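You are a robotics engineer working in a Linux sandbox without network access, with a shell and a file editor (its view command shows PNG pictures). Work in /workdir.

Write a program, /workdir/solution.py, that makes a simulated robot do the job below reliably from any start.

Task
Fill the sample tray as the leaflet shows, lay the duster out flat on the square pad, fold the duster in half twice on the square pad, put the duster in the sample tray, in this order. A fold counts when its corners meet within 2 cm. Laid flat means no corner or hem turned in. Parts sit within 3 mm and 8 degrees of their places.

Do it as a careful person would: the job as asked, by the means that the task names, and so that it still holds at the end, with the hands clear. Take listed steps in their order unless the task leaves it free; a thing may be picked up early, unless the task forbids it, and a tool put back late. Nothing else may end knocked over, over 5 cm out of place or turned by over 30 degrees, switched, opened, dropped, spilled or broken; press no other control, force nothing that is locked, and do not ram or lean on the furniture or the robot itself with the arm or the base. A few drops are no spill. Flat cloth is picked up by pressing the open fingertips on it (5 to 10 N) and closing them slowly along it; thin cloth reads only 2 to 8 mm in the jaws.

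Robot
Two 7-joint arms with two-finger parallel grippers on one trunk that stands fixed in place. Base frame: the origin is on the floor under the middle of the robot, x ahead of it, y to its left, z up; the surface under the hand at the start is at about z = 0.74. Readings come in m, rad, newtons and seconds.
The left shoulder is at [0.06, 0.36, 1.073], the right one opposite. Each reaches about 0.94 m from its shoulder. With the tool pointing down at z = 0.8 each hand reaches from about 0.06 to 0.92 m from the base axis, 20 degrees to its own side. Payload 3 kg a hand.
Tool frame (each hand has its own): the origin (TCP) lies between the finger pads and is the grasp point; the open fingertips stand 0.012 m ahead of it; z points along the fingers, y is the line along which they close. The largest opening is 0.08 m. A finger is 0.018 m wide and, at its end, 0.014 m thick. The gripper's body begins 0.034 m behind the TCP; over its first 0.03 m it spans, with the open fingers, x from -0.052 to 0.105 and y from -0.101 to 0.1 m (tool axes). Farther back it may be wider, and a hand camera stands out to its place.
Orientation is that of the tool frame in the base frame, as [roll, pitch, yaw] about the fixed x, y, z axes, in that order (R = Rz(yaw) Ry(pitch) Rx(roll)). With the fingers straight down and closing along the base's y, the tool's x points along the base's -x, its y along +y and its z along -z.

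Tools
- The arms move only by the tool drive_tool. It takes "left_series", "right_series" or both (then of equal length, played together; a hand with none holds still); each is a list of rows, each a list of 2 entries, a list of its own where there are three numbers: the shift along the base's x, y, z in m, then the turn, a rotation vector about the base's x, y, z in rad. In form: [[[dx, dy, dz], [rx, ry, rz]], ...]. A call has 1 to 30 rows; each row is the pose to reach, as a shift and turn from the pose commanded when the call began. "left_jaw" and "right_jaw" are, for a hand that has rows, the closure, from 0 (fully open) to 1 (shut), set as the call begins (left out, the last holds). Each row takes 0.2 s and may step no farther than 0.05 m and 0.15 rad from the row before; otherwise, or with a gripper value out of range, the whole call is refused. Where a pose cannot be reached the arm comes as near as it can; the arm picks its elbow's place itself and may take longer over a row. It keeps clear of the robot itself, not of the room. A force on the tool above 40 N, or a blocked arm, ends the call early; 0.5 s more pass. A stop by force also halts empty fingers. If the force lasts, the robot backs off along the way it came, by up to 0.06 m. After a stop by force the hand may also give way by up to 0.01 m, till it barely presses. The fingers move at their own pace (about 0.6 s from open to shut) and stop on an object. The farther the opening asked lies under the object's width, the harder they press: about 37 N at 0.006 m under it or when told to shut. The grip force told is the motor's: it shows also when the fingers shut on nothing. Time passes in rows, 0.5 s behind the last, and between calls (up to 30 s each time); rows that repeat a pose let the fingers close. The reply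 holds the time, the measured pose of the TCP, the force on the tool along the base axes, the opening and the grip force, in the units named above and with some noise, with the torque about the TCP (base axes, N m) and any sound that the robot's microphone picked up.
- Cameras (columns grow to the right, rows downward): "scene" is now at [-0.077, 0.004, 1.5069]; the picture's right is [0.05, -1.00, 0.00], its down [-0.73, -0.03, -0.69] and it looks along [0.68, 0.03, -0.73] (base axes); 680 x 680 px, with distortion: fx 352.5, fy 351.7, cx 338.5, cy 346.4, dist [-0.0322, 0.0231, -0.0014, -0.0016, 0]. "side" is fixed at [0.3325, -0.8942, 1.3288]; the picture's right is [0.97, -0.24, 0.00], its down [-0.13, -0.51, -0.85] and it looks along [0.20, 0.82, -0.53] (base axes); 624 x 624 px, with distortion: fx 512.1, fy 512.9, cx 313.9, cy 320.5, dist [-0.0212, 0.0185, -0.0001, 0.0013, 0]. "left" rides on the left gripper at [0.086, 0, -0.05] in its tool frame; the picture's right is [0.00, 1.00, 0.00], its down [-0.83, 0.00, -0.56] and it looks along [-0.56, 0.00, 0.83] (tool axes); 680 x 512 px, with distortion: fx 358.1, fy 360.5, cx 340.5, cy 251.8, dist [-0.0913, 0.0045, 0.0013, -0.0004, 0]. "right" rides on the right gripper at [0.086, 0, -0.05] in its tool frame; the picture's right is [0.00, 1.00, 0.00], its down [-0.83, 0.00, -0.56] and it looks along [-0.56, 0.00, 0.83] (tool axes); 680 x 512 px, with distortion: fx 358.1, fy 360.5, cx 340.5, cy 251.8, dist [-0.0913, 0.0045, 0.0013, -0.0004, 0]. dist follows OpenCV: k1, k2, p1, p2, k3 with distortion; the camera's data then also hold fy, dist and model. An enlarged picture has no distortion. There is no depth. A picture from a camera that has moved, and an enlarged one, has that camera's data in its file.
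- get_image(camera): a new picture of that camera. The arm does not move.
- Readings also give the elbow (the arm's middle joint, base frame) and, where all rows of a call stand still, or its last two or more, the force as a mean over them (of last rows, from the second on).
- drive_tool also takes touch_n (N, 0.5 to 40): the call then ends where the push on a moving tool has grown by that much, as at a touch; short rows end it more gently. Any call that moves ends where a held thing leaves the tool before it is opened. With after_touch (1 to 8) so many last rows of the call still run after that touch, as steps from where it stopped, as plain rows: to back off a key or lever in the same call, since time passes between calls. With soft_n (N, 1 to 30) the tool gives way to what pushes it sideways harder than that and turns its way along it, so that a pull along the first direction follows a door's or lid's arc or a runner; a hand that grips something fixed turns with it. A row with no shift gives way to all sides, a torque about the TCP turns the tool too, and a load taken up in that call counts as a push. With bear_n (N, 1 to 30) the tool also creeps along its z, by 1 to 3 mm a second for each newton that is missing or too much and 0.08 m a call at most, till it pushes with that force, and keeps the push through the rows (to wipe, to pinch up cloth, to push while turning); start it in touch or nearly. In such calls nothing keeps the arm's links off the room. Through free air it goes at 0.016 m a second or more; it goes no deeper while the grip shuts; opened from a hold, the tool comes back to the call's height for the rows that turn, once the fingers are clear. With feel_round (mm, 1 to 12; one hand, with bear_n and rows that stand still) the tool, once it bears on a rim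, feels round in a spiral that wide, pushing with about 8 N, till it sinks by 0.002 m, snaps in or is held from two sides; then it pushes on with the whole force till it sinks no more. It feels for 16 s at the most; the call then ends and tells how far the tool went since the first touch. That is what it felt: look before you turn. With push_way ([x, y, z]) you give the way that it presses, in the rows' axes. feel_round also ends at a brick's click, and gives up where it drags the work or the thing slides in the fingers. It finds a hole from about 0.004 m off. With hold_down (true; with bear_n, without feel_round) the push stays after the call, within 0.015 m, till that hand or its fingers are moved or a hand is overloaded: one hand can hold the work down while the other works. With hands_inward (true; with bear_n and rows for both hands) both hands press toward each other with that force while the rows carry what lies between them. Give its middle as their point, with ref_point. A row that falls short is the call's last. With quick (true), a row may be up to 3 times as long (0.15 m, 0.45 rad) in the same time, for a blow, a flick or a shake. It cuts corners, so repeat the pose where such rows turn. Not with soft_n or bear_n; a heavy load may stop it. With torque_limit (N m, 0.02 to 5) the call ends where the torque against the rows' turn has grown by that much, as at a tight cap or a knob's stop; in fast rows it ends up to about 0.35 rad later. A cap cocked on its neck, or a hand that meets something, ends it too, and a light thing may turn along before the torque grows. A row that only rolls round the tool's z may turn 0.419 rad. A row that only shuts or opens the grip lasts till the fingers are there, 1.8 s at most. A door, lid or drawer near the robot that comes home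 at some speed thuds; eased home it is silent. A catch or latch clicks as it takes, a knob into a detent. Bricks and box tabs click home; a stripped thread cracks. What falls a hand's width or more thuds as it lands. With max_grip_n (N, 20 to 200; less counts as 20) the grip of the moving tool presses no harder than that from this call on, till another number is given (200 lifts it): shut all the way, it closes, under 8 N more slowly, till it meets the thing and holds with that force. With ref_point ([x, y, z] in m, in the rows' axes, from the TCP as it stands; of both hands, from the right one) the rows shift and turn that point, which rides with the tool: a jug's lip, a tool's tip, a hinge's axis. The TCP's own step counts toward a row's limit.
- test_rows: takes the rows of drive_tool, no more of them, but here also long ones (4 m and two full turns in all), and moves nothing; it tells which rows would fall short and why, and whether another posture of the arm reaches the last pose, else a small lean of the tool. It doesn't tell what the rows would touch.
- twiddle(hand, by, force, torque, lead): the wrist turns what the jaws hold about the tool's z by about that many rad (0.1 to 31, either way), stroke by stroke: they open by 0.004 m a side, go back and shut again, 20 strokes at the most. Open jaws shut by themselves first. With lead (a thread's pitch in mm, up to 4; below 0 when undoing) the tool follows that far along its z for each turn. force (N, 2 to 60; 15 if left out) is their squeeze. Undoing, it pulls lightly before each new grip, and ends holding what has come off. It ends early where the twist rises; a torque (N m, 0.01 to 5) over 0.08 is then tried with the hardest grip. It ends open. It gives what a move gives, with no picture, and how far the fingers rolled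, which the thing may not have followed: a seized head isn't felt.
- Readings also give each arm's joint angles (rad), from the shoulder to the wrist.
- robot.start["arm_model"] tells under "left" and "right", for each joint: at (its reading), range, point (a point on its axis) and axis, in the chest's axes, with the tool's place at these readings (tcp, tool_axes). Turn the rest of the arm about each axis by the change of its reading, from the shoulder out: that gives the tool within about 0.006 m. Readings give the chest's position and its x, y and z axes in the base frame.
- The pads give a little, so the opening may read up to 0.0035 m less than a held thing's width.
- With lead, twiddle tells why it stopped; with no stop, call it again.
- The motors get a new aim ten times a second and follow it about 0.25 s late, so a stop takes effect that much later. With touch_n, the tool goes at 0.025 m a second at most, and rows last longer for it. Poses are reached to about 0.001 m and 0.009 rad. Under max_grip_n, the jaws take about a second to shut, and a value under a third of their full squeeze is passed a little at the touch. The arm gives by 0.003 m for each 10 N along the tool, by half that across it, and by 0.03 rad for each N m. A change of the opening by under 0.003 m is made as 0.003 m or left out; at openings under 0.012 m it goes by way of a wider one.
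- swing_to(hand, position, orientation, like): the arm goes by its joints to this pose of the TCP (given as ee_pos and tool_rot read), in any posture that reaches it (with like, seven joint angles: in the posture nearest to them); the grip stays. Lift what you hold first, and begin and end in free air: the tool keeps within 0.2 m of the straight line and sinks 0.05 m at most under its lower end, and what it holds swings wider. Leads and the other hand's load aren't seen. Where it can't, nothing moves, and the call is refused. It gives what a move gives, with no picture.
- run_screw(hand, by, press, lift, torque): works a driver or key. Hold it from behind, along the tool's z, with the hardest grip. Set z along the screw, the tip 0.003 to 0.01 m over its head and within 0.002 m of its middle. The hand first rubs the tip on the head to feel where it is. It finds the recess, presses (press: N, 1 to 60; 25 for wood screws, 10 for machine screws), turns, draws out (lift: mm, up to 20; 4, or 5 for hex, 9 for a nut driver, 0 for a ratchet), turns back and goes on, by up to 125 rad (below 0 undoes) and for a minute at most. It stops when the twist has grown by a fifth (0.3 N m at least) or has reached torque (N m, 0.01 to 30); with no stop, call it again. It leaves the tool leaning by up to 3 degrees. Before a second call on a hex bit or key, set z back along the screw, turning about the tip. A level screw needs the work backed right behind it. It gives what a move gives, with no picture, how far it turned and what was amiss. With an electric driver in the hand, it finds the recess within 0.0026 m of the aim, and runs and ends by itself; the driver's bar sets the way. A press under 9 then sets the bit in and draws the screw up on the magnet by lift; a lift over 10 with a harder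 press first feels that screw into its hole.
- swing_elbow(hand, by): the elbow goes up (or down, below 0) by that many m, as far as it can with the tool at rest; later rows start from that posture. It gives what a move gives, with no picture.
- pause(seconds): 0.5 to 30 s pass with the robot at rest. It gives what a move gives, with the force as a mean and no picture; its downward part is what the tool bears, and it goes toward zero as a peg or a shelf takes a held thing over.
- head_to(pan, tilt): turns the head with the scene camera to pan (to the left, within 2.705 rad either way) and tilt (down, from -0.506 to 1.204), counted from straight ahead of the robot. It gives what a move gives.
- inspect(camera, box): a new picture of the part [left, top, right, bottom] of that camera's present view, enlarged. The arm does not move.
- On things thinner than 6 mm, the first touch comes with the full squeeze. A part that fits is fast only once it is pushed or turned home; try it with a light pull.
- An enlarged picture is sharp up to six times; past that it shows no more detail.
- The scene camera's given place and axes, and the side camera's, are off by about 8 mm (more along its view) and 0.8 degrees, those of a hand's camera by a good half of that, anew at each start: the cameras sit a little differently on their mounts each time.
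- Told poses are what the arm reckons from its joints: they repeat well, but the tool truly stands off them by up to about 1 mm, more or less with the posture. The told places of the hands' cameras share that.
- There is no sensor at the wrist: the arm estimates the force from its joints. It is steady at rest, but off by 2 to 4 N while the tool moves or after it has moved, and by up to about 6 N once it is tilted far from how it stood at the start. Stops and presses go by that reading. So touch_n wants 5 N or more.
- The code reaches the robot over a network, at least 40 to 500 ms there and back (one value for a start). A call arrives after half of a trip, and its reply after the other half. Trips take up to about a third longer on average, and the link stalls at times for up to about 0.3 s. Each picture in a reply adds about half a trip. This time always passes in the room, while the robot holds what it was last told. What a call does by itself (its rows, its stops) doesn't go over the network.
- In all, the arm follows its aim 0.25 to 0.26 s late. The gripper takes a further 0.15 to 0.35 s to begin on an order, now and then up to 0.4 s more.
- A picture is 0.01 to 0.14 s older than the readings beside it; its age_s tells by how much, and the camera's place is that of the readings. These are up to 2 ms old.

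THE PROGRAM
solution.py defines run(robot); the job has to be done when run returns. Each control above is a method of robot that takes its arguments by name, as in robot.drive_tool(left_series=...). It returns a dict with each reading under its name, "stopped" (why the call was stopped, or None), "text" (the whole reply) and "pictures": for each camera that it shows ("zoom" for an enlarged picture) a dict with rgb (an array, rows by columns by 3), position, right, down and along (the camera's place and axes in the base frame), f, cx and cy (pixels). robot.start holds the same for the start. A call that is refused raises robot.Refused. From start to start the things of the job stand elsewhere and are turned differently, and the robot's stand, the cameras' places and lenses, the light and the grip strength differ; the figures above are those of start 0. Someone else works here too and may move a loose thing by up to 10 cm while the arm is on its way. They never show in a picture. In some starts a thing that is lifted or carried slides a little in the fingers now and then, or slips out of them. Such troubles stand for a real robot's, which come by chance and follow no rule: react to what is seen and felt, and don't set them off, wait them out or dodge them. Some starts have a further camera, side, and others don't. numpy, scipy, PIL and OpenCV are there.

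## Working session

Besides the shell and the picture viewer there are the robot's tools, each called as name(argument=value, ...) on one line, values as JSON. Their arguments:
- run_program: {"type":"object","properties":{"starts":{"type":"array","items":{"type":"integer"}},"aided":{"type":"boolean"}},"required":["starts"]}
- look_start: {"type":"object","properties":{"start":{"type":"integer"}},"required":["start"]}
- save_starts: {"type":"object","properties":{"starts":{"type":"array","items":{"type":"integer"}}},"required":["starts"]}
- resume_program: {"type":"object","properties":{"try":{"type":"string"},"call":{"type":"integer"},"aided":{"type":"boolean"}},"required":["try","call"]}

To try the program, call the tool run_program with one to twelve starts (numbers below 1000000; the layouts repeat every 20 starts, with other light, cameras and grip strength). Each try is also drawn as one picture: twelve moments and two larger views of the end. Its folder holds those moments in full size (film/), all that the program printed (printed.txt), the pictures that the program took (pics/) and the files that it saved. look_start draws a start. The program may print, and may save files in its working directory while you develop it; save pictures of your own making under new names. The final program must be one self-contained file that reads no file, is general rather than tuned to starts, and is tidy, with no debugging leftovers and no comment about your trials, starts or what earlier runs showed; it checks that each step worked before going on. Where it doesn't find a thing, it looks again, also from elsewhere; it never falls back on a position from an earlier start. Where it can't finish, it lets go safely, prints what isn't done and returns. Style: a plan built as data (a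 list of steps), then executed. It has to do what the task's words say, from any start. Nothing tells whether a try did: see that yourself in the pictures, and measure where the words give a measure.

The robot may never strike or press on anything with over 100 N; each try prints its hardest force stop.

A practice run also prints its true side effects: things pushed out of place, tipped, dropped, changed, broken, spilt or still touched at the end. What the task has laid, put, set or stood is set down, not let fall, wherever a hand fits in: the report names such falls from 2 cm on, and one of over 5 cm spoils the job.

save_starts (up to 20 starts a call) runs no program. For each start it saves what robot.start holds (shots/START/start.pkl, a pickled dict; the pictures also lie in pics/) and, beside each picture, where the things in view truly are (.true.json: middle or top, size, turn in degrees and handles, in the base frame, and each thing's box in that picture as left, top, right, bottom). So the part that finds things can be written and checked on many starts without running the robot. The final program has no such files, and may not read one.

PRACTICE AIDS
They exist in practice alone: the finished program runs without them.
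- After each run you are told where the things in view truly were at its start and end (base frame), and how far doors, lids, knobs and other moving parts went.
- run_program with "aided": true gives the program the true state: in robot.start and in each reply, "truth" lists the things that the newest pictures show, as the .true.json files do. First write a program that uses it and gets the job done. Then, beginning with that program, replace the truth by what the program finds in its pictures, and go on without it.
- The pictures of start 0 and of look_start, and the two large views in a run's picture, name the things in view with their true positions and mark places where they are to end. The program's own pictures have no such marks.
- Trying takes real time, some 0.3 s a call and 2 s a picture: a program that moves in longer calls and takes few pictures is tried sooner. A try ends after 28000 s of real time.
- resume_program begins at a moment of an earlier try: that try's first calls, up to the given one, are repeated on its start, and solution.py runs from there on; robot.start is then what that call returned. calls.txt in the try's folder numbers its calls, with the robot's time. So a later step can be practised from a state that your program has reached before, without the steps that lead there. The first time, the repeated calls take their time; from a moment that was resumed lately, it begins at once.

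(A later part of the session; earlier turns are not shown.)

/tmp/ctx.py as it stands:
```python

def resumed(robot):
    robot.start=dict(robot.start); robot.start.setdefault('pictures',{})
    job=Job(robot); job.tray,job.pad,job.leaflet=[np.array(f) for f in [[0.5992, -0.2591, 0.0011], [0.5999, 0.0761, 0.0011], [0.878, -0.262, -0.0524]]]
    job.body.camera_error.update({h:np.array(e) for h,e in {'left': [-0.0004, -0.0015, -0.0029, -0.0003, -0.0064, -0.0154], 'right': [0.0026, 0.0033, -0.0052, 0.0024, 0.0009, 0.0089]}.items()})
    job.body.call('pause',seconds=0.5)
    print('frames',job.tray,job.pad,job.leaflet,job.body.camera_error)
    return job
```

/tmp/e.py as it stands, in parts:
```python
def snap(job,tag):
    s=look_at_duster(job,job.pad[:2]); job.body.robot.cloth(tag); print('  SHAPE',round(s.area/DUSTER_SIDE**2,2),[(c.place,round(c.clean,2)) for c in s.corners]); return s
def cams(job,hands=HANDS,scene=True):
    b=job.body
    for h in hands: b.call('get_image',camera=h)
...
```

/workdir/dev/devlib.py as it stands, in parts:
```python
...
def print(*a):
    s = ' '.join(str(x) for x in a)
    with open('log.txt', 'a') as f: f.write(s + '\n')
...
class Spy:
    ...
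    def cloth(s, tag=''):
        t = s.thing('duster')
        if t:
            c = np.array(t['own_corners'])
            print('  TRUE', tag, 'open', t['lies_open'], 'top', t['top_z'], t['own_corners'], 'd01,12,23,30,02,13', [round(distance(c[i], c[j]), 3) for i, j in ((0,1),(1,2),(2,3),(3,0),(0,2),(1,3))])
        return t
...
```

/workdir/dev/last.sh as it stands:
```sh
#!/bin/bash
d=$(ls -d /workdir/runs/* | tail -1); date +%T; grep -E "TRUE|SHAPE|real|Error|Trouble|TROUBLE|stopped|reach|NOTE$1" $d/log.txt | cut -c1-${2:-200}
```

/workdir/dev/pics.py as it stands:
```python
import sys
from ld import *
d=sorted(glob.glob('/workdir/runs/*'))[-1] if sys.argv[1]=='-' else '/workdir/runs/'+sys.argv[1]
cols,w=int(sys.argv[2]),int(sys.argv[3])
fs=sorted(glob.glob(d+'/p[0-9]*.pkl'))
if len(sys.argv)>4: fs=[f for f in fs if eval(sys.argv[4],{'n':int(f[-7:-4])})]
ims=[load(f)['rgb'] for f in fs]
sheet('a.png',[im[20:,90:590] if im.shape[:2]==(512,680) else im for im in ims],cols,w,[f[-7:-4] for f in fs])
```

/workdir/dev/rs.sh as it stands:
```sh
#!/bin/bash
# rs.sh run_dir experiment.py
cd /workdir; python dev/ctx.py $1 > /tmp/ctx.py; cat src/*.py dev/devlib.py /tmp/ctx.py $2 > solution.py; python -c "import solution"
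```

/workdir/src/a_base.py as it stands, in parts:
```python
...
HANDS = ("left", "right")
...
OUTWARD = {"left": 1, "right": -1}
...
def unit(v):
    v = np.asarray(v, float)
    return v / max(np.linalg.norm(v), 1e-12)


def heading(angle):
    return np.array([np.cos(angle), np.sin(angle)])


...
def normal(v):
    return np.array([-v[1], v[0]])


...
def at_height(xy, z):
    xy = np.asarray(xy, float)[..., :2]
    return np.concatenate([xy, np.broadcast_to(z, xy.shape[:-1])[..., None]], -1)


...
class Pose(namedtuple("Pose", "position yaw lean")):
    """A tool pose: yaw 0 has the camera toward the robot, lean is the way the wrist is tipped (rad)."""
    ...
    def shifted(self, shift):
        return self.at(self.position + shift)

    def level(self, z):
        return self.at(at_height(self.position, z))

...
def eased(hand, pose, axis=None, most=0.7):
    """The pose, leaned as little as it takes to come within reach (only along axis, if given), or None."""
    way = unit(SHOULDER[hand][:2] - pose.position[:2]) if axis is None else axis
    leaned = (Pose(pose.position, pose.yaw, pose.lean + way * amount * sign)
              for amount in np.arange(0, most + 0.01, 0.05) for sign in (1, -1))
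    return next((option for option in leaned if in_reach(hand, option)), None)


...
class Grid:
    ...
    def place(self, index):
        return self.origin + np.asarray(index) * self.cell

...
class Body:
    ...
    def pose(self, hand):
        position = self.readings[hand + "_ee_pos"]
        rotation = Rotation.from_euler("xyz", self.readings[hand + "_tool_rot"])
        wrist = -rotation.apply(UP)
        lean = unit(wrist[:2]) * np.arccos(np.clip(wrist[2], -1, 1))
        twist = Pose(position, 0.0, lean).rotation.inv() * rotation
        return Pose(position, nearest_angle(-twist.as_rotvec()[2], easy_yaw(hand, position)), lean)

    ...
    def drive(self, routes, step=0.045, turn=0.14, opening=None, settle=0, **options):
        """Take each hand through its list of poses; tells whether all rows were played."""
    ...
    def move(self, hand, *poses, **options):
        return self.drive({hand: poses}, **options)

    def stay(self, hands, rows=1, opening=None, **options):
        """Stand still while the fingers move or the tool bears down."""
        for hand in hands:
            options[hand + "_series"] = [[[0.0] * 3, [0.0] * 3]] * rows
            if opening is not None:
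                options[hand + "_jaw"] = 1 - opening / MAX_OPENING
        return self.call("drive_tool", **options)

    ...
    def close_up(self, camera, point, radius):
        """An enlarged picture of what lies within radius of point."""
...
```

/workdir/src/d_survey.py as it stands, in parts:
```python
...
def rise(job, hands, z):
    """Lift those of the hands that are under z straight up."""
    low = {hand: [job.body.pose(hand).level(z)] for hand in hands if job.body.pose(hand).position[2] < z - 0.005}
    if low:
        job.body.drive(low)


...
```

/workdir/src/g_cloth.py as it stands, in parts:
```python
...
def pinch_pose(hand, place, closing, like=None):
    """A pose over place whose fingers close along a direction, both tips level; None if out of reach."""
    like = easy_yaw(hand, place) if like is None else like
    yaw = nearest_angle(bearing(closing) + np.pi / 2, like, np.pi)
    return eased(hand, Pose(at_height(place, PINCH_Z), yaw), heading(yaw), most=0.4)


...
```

View /workdir/view/a.png

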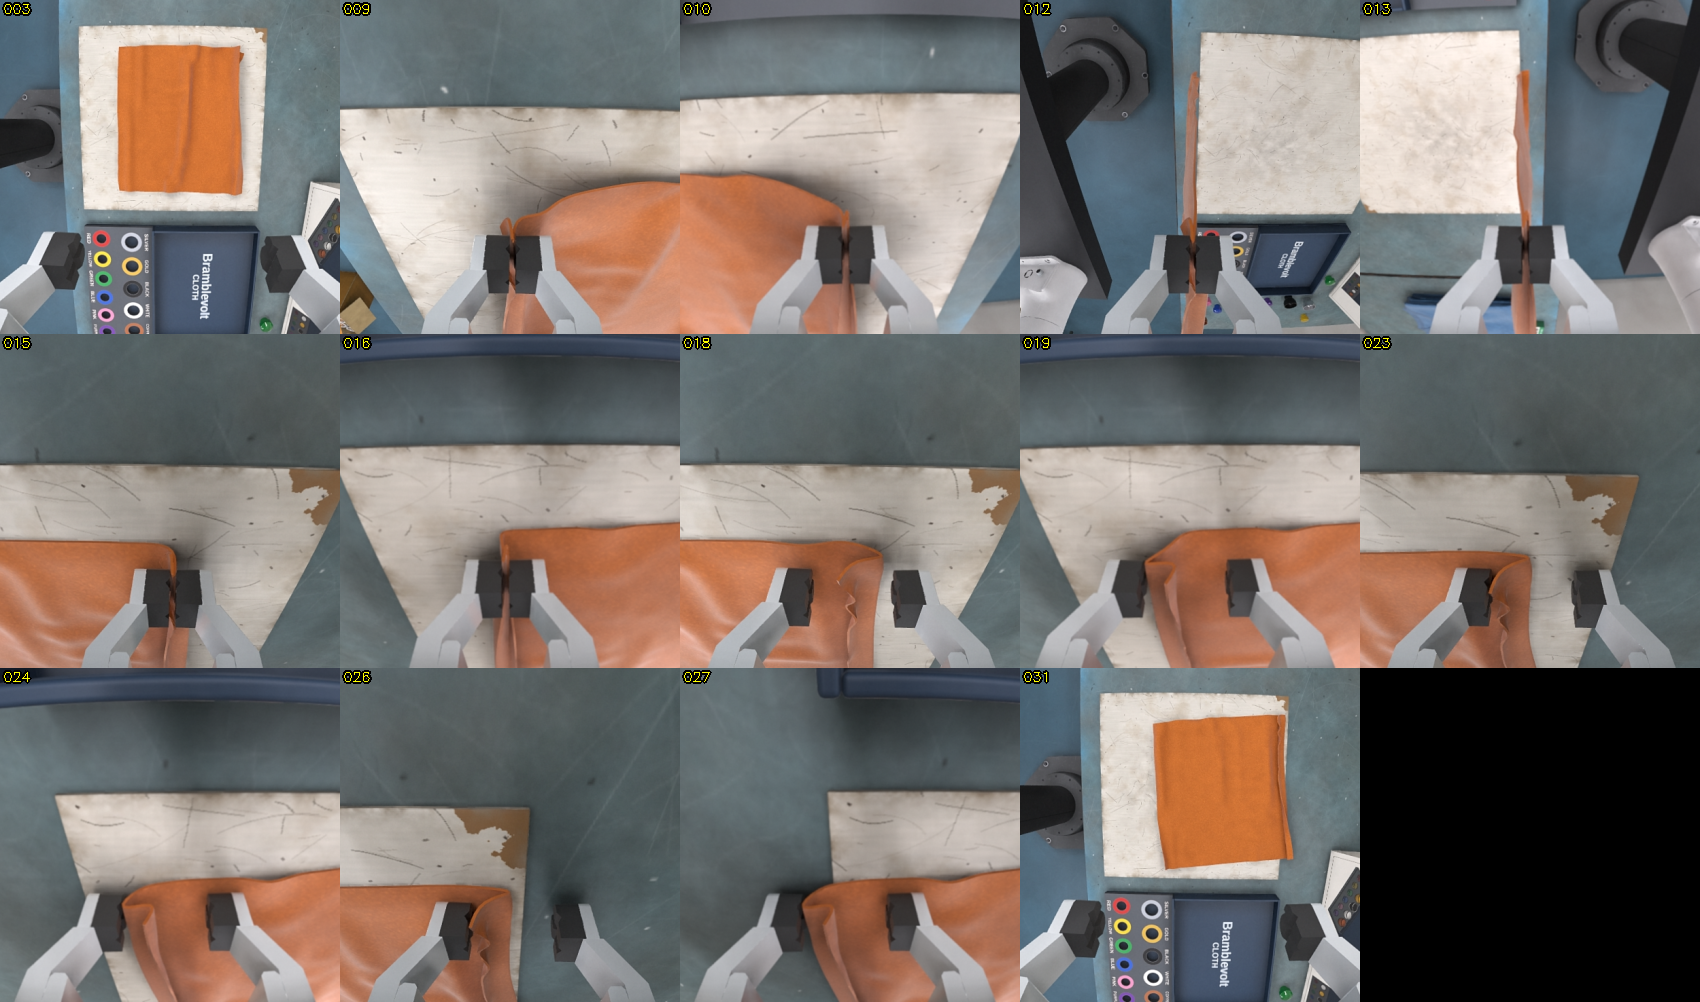

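```bash
cd /workdir && tail -3 runs/011_start8/calls.txt; cat >> dev/x.py <<'EOF'
def spread(job,poses,outs,wide=0.06,force=5,pics=True):
    b=job.body
    b.drive({h:[p.level(0.80)] for h,p in poses.items()},opening=0.0)
    b.drive({h:[p.level(0.759)] for h,p in poses.items()},step=0.02)
    b.stay(poses,4,bear_n=force)
    if pics: cams(job,poses)
    for w in (wide/3,wide*2/3,wide):
        b.drive({h:[b.pose(h).shifted([*(outs[h]*wide/6),0])] for h in poses},step=0.004,opening=w,bear_n=force)
    b.robot.cloth('spread')
    if pics: cams(job,poses)
    rise(job,poses,0.80)
EOF
cat > dev/e7.py <<'EOF'
@dev
def run(robot):
    job=resumed(robot); b=job.body
    s=snap(job,'start')
    cs=sorted(sorted(s.corners,key=lambda c:-c.place[0])[:2],key=lambda c:-c.place[1])
    al=unit(cs[0].place-cs[1].place); inw=normal(al)
    poses={h:pinch_pose(h,c.place-al*OUTWARD[h]*0.018+inw*0.018,inw,-OUTWARD[h]*np.pi/2) for h,c in zip(HANDS,cs)}
    print('NOTE',poses)
    spread(job,poses,{h:-inw for h in HANDS})
    s=snap(job,'done')
EOF
cat dev/x.py dev/e7.py > /tmp/e.py; dev/rs.sh 007_start8 /tmp/e.py
```

```text
102 191.7 s drive_tool
103 194.5 s drive_tool
104 194.7 s get_image
```

resume_program(try="011_start8", call=103, aided=true)

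```text
start 8: the program ran to its end; ended at 217 s after 17 calls; force stops 0; side effects: none; picture: runs/012_start8/film.png
truly, at the start (base frame, m): gold sample reflector middle [0.54, -0.456, 0.754], turned 112.0 degrees; white sample reflector middle [0.571, -0.535, 0.754], turned -15.0 degrees; silver sample reflector middle [0.784, -0.476, 0.754], turned -99.0 degrees; brown sample reflector middle [0.46, -0.578, 0.754], turned -107.0 degrees; black sample reflector middle [0.72, -0.457, 0.754], turned 15.0 degrees; blue sample lens middle [0.507, -0.512, 0.751], turned -179.0 degrees; pink sample lens middle [0.472, -0.462, 0.751], turned 83.0 degrees; red sample lens middle [0.664, -0.521, 0.751], turned -85.0 degrees; purple sample lens middle [0.657, -0.47, 0.751], turned 98.0 degrees; yellow sample lens middle [0.811, -0.596, 0.751], turned 148.0 degrees; green sample lens middle [0.809, -0.351, 0.751], turned -125.0 degrees; duster middle [0.607, 0.392, 0.755], its own corners [[0.565, 0.457, 0.741], [0.535, 0.386, 0.741], [0.658, 0.295, 0.742], [0.633, 0.411, 0.758]], 37% lying open; square pad top [0.6, 0.075, 0.742], turned -90.0 degrees; sample tray top [0.667, -0.26, 0.745], turned -90.0 degrees; sample tray middle [0.6, -0.26, 0.754], turned -90.0 degrees
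truly, at the end (base frame, m): gold sample reflector middle [0.54, -0.456, 0.754], turned 112.0 degrees; white sample reflector middle [0.571, -0.535, 0.754], turned -15.0 degrees; silver sample reflector middle [0.784, -0.476, 0.754], turned -99.0 degrees; brown sample reflector middle [0.46, -0.578, 0.754], turned -107.0 degrees; black sample reflector middle [0.72, -0.457, 0.754], turned 15.0 degrees; blue sample lens middle [0.507, -0.512, 0.751], turned -179.0 degrees; pink sample lens middle [0.472, -0.462, 0.751], turned 83.0 degrees; red sample lens middle [0.664, -0.521, 0.751], turned -85.0 degrees; purple sample lens middle [0.657, -0.47, 0.751], turned 98.0 degrees; yellow sample lens middle [0.811, -0.596, 0.751], turned 148.0 degrees; green sample lens middle [0.809, -0.351, 0.751], turned -125.0 degrees; duster middle [0.673, 0.079, 0.745], its own corners [[0.79, -0.05, 0.745], [0.766, 0.203, 0.76], [0.551, 0.209, 0.743], [0.554, -0.057, 0.753]], 88% lying open; square pad top [0.6, 0.075, 0.742], turned -90.0 degrees; sample tray top [0.667, -0.26, 0.745], turned -90.0 degrees; sample tray middle [0.6, -0.26, 0.754], turned -90.0 degrees
```

```bash
cd /workdir/dev; ./last.sh "|bear_n" 230; python pics.py - 3 480
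```

```text
19:00:25
  TRUE start open 0.89 top 0.758 [[0.791, -0.05, 0.752], [0.745, 0.204, 0.758], [0.527, 0.19, 0.743], [0.552, -0.074, 0.755]] d01,12,23,30,02,13 [0.258, 0.219, 0.265, 0.24, 0.357, 0.338]
  SHAPE 0.89 [(array([ 0.5505, -0.0757]), 0.91), (array([ 0.7946, -0.0491]), 0.71), (array([0.7634, 0.211 ]), 0.84), (array([0.5272, 0.1895]), 0.85)]
NOTE {'left': Pose(position=array([0.7477, 0.191 , 0.759 ]), yaw=-1.4513719375765786, lean=array([0., 0.])), 'right': Pose(position=array([ 0.7746, -0.0333,  0.759 ]), yaw=1.6902207160132146, lean=array([ 0.006 , -0.0496]))}
   [6] t=204.6 drive_tool {'bear_n': 5} Lx4 [0.7482, 0.1905, 0.7568] F[-1.2, 0.7, 4.5] o=0.0/19.3 Rx4 [0.7753, -0.0325, 0.7566] F[-1.3, -0.4, 5.6] o=0.0/20.0
   [9] t=206.6 drive_tool {'bear_n': 5, 'left_jaw': 0.75, 'right_jaw': 0.75} Lx3 [0.7574, 0.192, 0.7564] F[-2.6, -1.1, 4.5] o=0.0196/0.0 Rx3 [0.7844, -0.0309, 0.7564] F[-1.5, -0.6, 4.2] o=0.0203/0.7
   [10] t=208.0 drive_tool {'bear_n': 5, 'left_jaw': 0.5, 'right_jaw': 0.5} Lx3 [0.7679, 0.1933, 0.7551] F[-1.4, 0.2, 5.7] o=0.04/1.7 Rx3 [0.7906, -0.0312, 0.7566] F[-2.9, 0.3, 4.8] o=0.0406/1.1 right hand out of reach, approached
   [11] t=209.4 drive_tool {'bear_n': 5, 'left_jaw': 0.25, 'right_jaw': 0.25} Lx3 [0.7715, 0.1943, 0.7551] F[0.7, 0.1, 3.1] o=0.0598/0.1 Rx3 [0.7906, -0.0313, 0.7566] F[-0.1, 1.0, 3.0] o=0.0592/0.0 right hand out of reach, approac
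  TRUE spread open 0.87 top 0.76 [[0.783, -0.052, 0.752], [0.765, 0.203, 0.76], [0.551, 0.209, 0.743], [0.554, -0.057, 0.753]] d01,12,23,30,02,13 [0.256, 0.215, 0.266, 0.229, 0.349, 0.335]
  TRUE done open 0.88 top 0.76 [[0.79, -0.05, 0.745], [0.766, 0.203, 0.76], [0.551, 0.209, 0.743], [0.554, -0.057, 0.753]] d01,12,23,30,02,13 [0.255, 0.216, 0.266, 0.236, 0.352, 0.336]
  SHAPE 0.88 [(array([ 0.5531, -0.057 ]), 0.93), (array([ 0.7882, -0.0488]), 0.85), (array([0.7773, 0.2134]), 0.86), (array([0.5505, 0.2086]), 0.83)]
real 44.05099105834961
```

View /workdir/view/a.png

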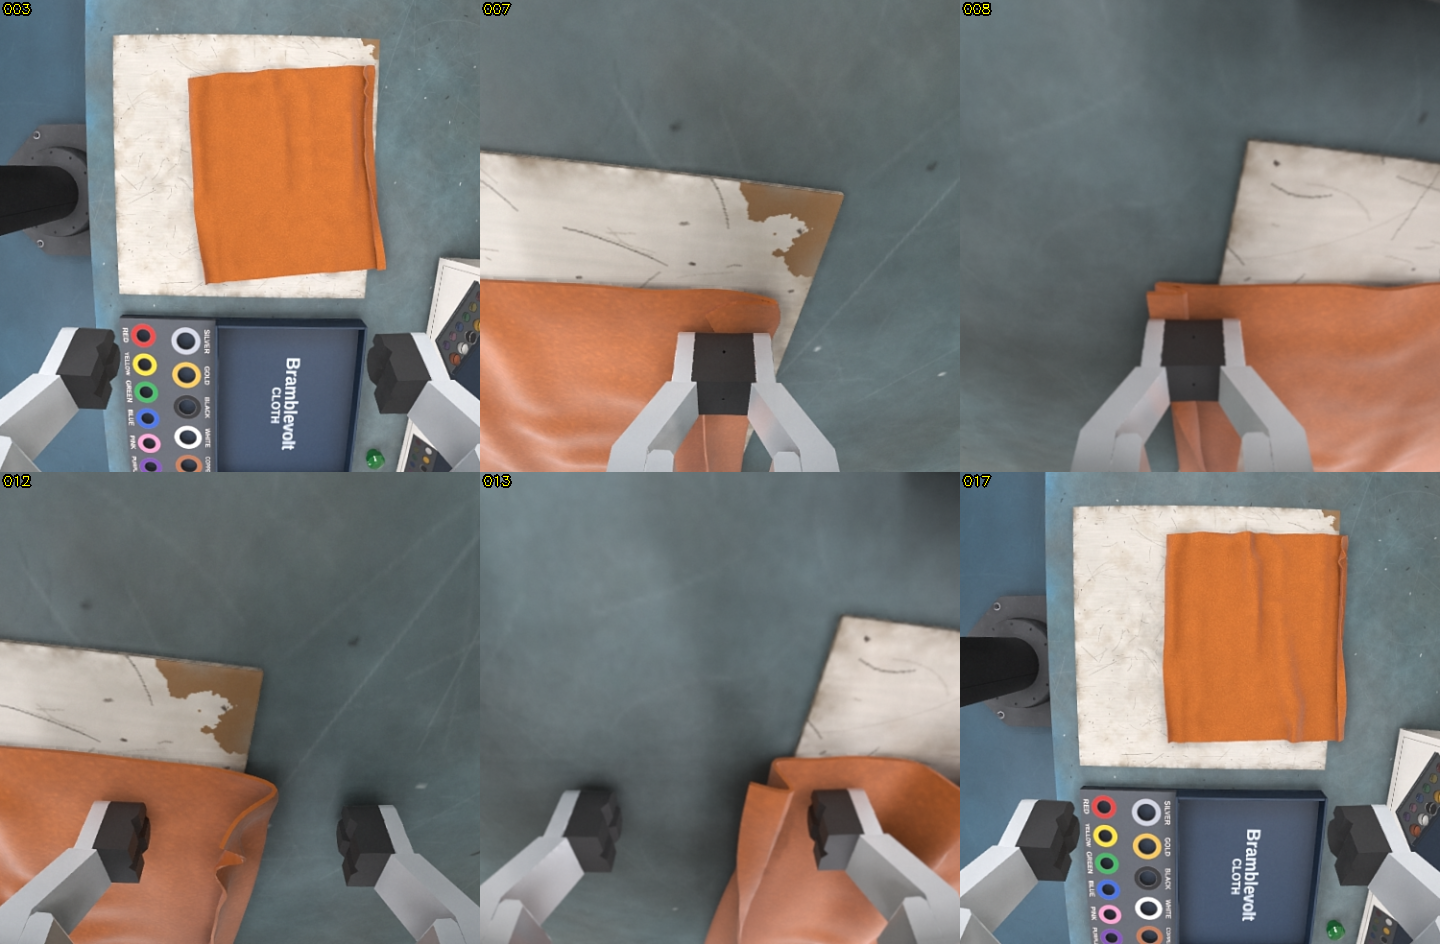

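```bash
cd /workdir && cat > dev/e7.py <<'EOF'
def side_look(job,p,yaw,hand='left',r=0.04):
    b=job.body
    rise(job,[hand],0.83)
    b.move(hand,eased(hand,Pose(at_height(p[:2]-heading(yaw)*0.015,0.785),yaw)),opening=0.08); b.pictures.setdefault(hand,None)
    b.close_up(hand,at_height(p,0.748),r)
@dev
def run(robot):
    job=resumed(robot); b=job.body
    s=snap(job,'start')
    cs=sorted(s.corners,key=lambda c:c.place[0])
    fl=max(cs[2:],key=lambda c:c.place[1]); nl=max(cs[:2],key=lambda c:c.place[1])
    side_look(job,fl.place+[-0.012,-0.012],-np.pi/2,r=0.03)
    side_look(job,nl.place+[0.012,-0.012],-np.pi/2,r=0.03)
    for t,o in ((0.25,0.004),(0.5,0.0025),(0.72,0.0)):
        p=nl.place+(fl.place-nl.place)*t+[0,-0.013]
        pose=pinch_pose('left',p,np.array([1.0,0]),-np.pi/2)
        b.move('left',pose.level(0.80),opening=0.035); b.move('left',pose); b.stay(['left'],4,bear_n=7)
        b.stay(['left'],2,opening=o,bear_n=7)
        b.move('left',pose.level(0.80)); b.close_up('left',at_height(p,0.79),0.035); robot.cloth('lifted')
        b.move('left',pose.level(0.76)); b.stay(['left'],2,opening=0.05); b.move('left',pose.level(0.785),opening=0.08)
        b.close_up('left',at_height(p,0.748),0.04)
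    s=snap(job,'done')
EOF
cat dev/x.py dev/e7.py > /tmp/e.py; dev/rs.sh 007_start8 /tmp/e.py
```

```text
(no output)
```

resume_program(try="011_start8", call=103, aided=true)

```text
start 8: the program ran to its end; ended at 252 s after 41 calls; force stops 0; side effects: none; picture: runs/013_start8/film.png
truly, at the start (base frame, m): gold sample reflector middle [0.54, -0.456, 0.754], turned 112.0 degrees; white sample reflector middle [0.571, -0.535, 0.754], turned -15.0 degrees; silver sample reflector middle [0.784, -0.476, 0.754], turned -99.0 degrees; brown sample reflector middle [0.46, -0.578, 0.754], turned -107.0 degrees; black sample reflector middle [0.72, -0.457, 0.754], turned 15.0 degrees; blue sample lens middle [0.507, -0.512, 0.751], turned -179.0 degrees; pink sample lens middle [0.472, -0.462, 0.751], turned 83.0 degrees; red sample lens middle [0.664, -0.521, 0.751], turned -85.0 degrees; purple sample lens middle [0.657, -0.47, 0.751], turned 98.0 degrees; yellow sample lens middle [0.811, -0.596, 0.751], turned 148.0 degrees; green sample lens middle [0.809, -0.351, 0.751], turned -125.0 degrees; duster middle [0.607, 0.392, 0.755], its own corners [[0.565, 0.457, 0.741], [0.535, 0.386, 0.741], [0.658, 0.295, 0.742], [0.633, 0.411, 0.758]], 37% lying open; square pad top [0.6, 0.075, 0.742], turned -90.0 degrees; sample tray top [0.667, -0.26, 0.745], turned -90.0 degrees; sample tray middle [0.6, -0.26, 0.754], turned -90.0 degrees
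truly, at the end (base frame, m): gold sample reflector middle [0.54, -0.456, 0.754], turned 112.0 degrees; white sample reflector middle [0.571, -0.535, 0.754], turned -15.0 degrees; silver sample reflector middle [0.784, -0.476, 0.754], turned -99.0 degrees; brown sample reflector middle [0.46, -0.578, 0.754], turned -107.0 degrees; black sample reflector middle [0.72, -0.457, 0.754], turned 15.0 degrees; blue sample lens middle [0.507, -0.512, 0.751], turned -179.0 degrees; pink sample lens middle [0.472, -0.462, 0.751], turned 83.0 degrees; red sample lens middle [0.664, -0.521, 0.751], turned -85.0 degrees; purple sample lens middle [0.657, -0.47, 0.751], turned 98.0 degrees; yellow sample lens middle [0.811, -0.596, 0.751], turned 148.0 degrees; green sample lens middle [0.809, -0.351, 0.751], turned -125.0 degrees; duster middle [0.651, 0.092, 0.747], its own corners [[0.786, -0.007, 0.755], [0.694, 0.231, 0.758], [0.549, 0.21, 0.743], [0.553, -0.057, 0.755]], 75% lying open; square pad top [0.6, 0.075, 0.742], turned -90.0 degrees; sample tray top [0.667, -0.26, 0.745], turned -90.0 degrees; sample tray middle [0.6, -0.26, 0.754], turned -90.0 degrees
```

```bash
cd /workdir/dev; ./last.sh "|bear_n.*jaw" 200; sed -i 's/im\[20:,90:590\] if im.shape\[:2\]==(512,680) else im for im in ims/im[20:,90:590] if im.shape[:2]==(512,680) and load(f)["f"]<380 else im for im,f in zip(ims,fs)/' pics.py; python pics.py - 4 440 "n>3"
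```

```text
19:04:05
  TRUE start open 0.89 top 0.758 [[0.791, -0.05, 0.752], [0.745, 0.204, 0.758], [0.527, 0.19, 0.743], [0.552, -0.074, 0.755]] d01,12,23,30,02,13 [0.258, 0.219, 0.265, 0.24, 0.357, 0.338]
  SHAPE 0.89 [(array([ 0.5508, -0.0758]), 0.9), (array([ 0.7945, -0.0485]), 0.7), (array([0.7633, 0.2109]), 0.84), (array([0.5272, 0.1897]), 0.86)]
   [12] t=210.1 drive_tool {'bear_n': 7, 'left_jaw': 0.95} Lx2 [0.5875, 0.1818, 0.7557] F[0.5, -1.6, 7.3] o=0.0033/0.3
  TRUE lifted open 0.82 top 0.794 [[0.783, -0.037, 0.755], [0.72, 0.213, 0.759], [0.558, 0.2, 0.743], [0.546, -0.066, 0.754]] d01,12,23,30,02,13 [0.258, 0.163, 0.266, 0.239, 0.327, 0.329]
   [22] t=224.8 drive_tool {'bear_n': 7, 'left_jaw': 0.969} Lx2 [0.6463, 0.1864, 0.7565] F[-0.6, 0.4, 6.3] o=0.0029/2.0
  TRUE lifted open 0.74 top 0.796 [[0.782, -0.017, 0.755], [0.676, 0.218, 0.758], [0.551, 0.207, 0.743], [0.548, -0.059, 0.755]] d01,12,23,30,02,13 [0.258, 0.126, 0.266, 0.238, 0.322, 0.305]
   [32] t=242.1 drive_tool {'bear_n': 7, 'left_jaw': 1.0} Lx2 [0.6983, 0.1925, 0.7557] F[1.3, -0.1, 7.1] o=0.0037/7.6
  TRUE lifted open 0.74 top 0.798 [[0.787, -0.005, 0.753], [0.696, 0.226, 0.798], [0.549, 0.21, 0.743], [0.553, -0.057, 0.755]] d01,12,23,30,02,13 [0.252, 0.158, 0.267, 0.24, 0.321, 0.32]
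  TRUE done open 0.75 top 0.765 [[0.786, -0.007, 0.755], [0.694, 0.231, 0.758], [0.549, 0.21, 0.743], [0.553, -0.057, 0.755]] d01,12,23,30,02,13 [0.255, 0.147, 0.267, 0.238, 0.322, 0.321]
  SHAPE 0.74 [(array([ 0.5523, -0.058 ]), 0.9), (array([ 0.7903, -0.0048]), 0.73), (array([0.705 , 0.2328]), 0.19), (array([0.5491, 0.2046]), 0.23)]
real 152.32424068450928
```

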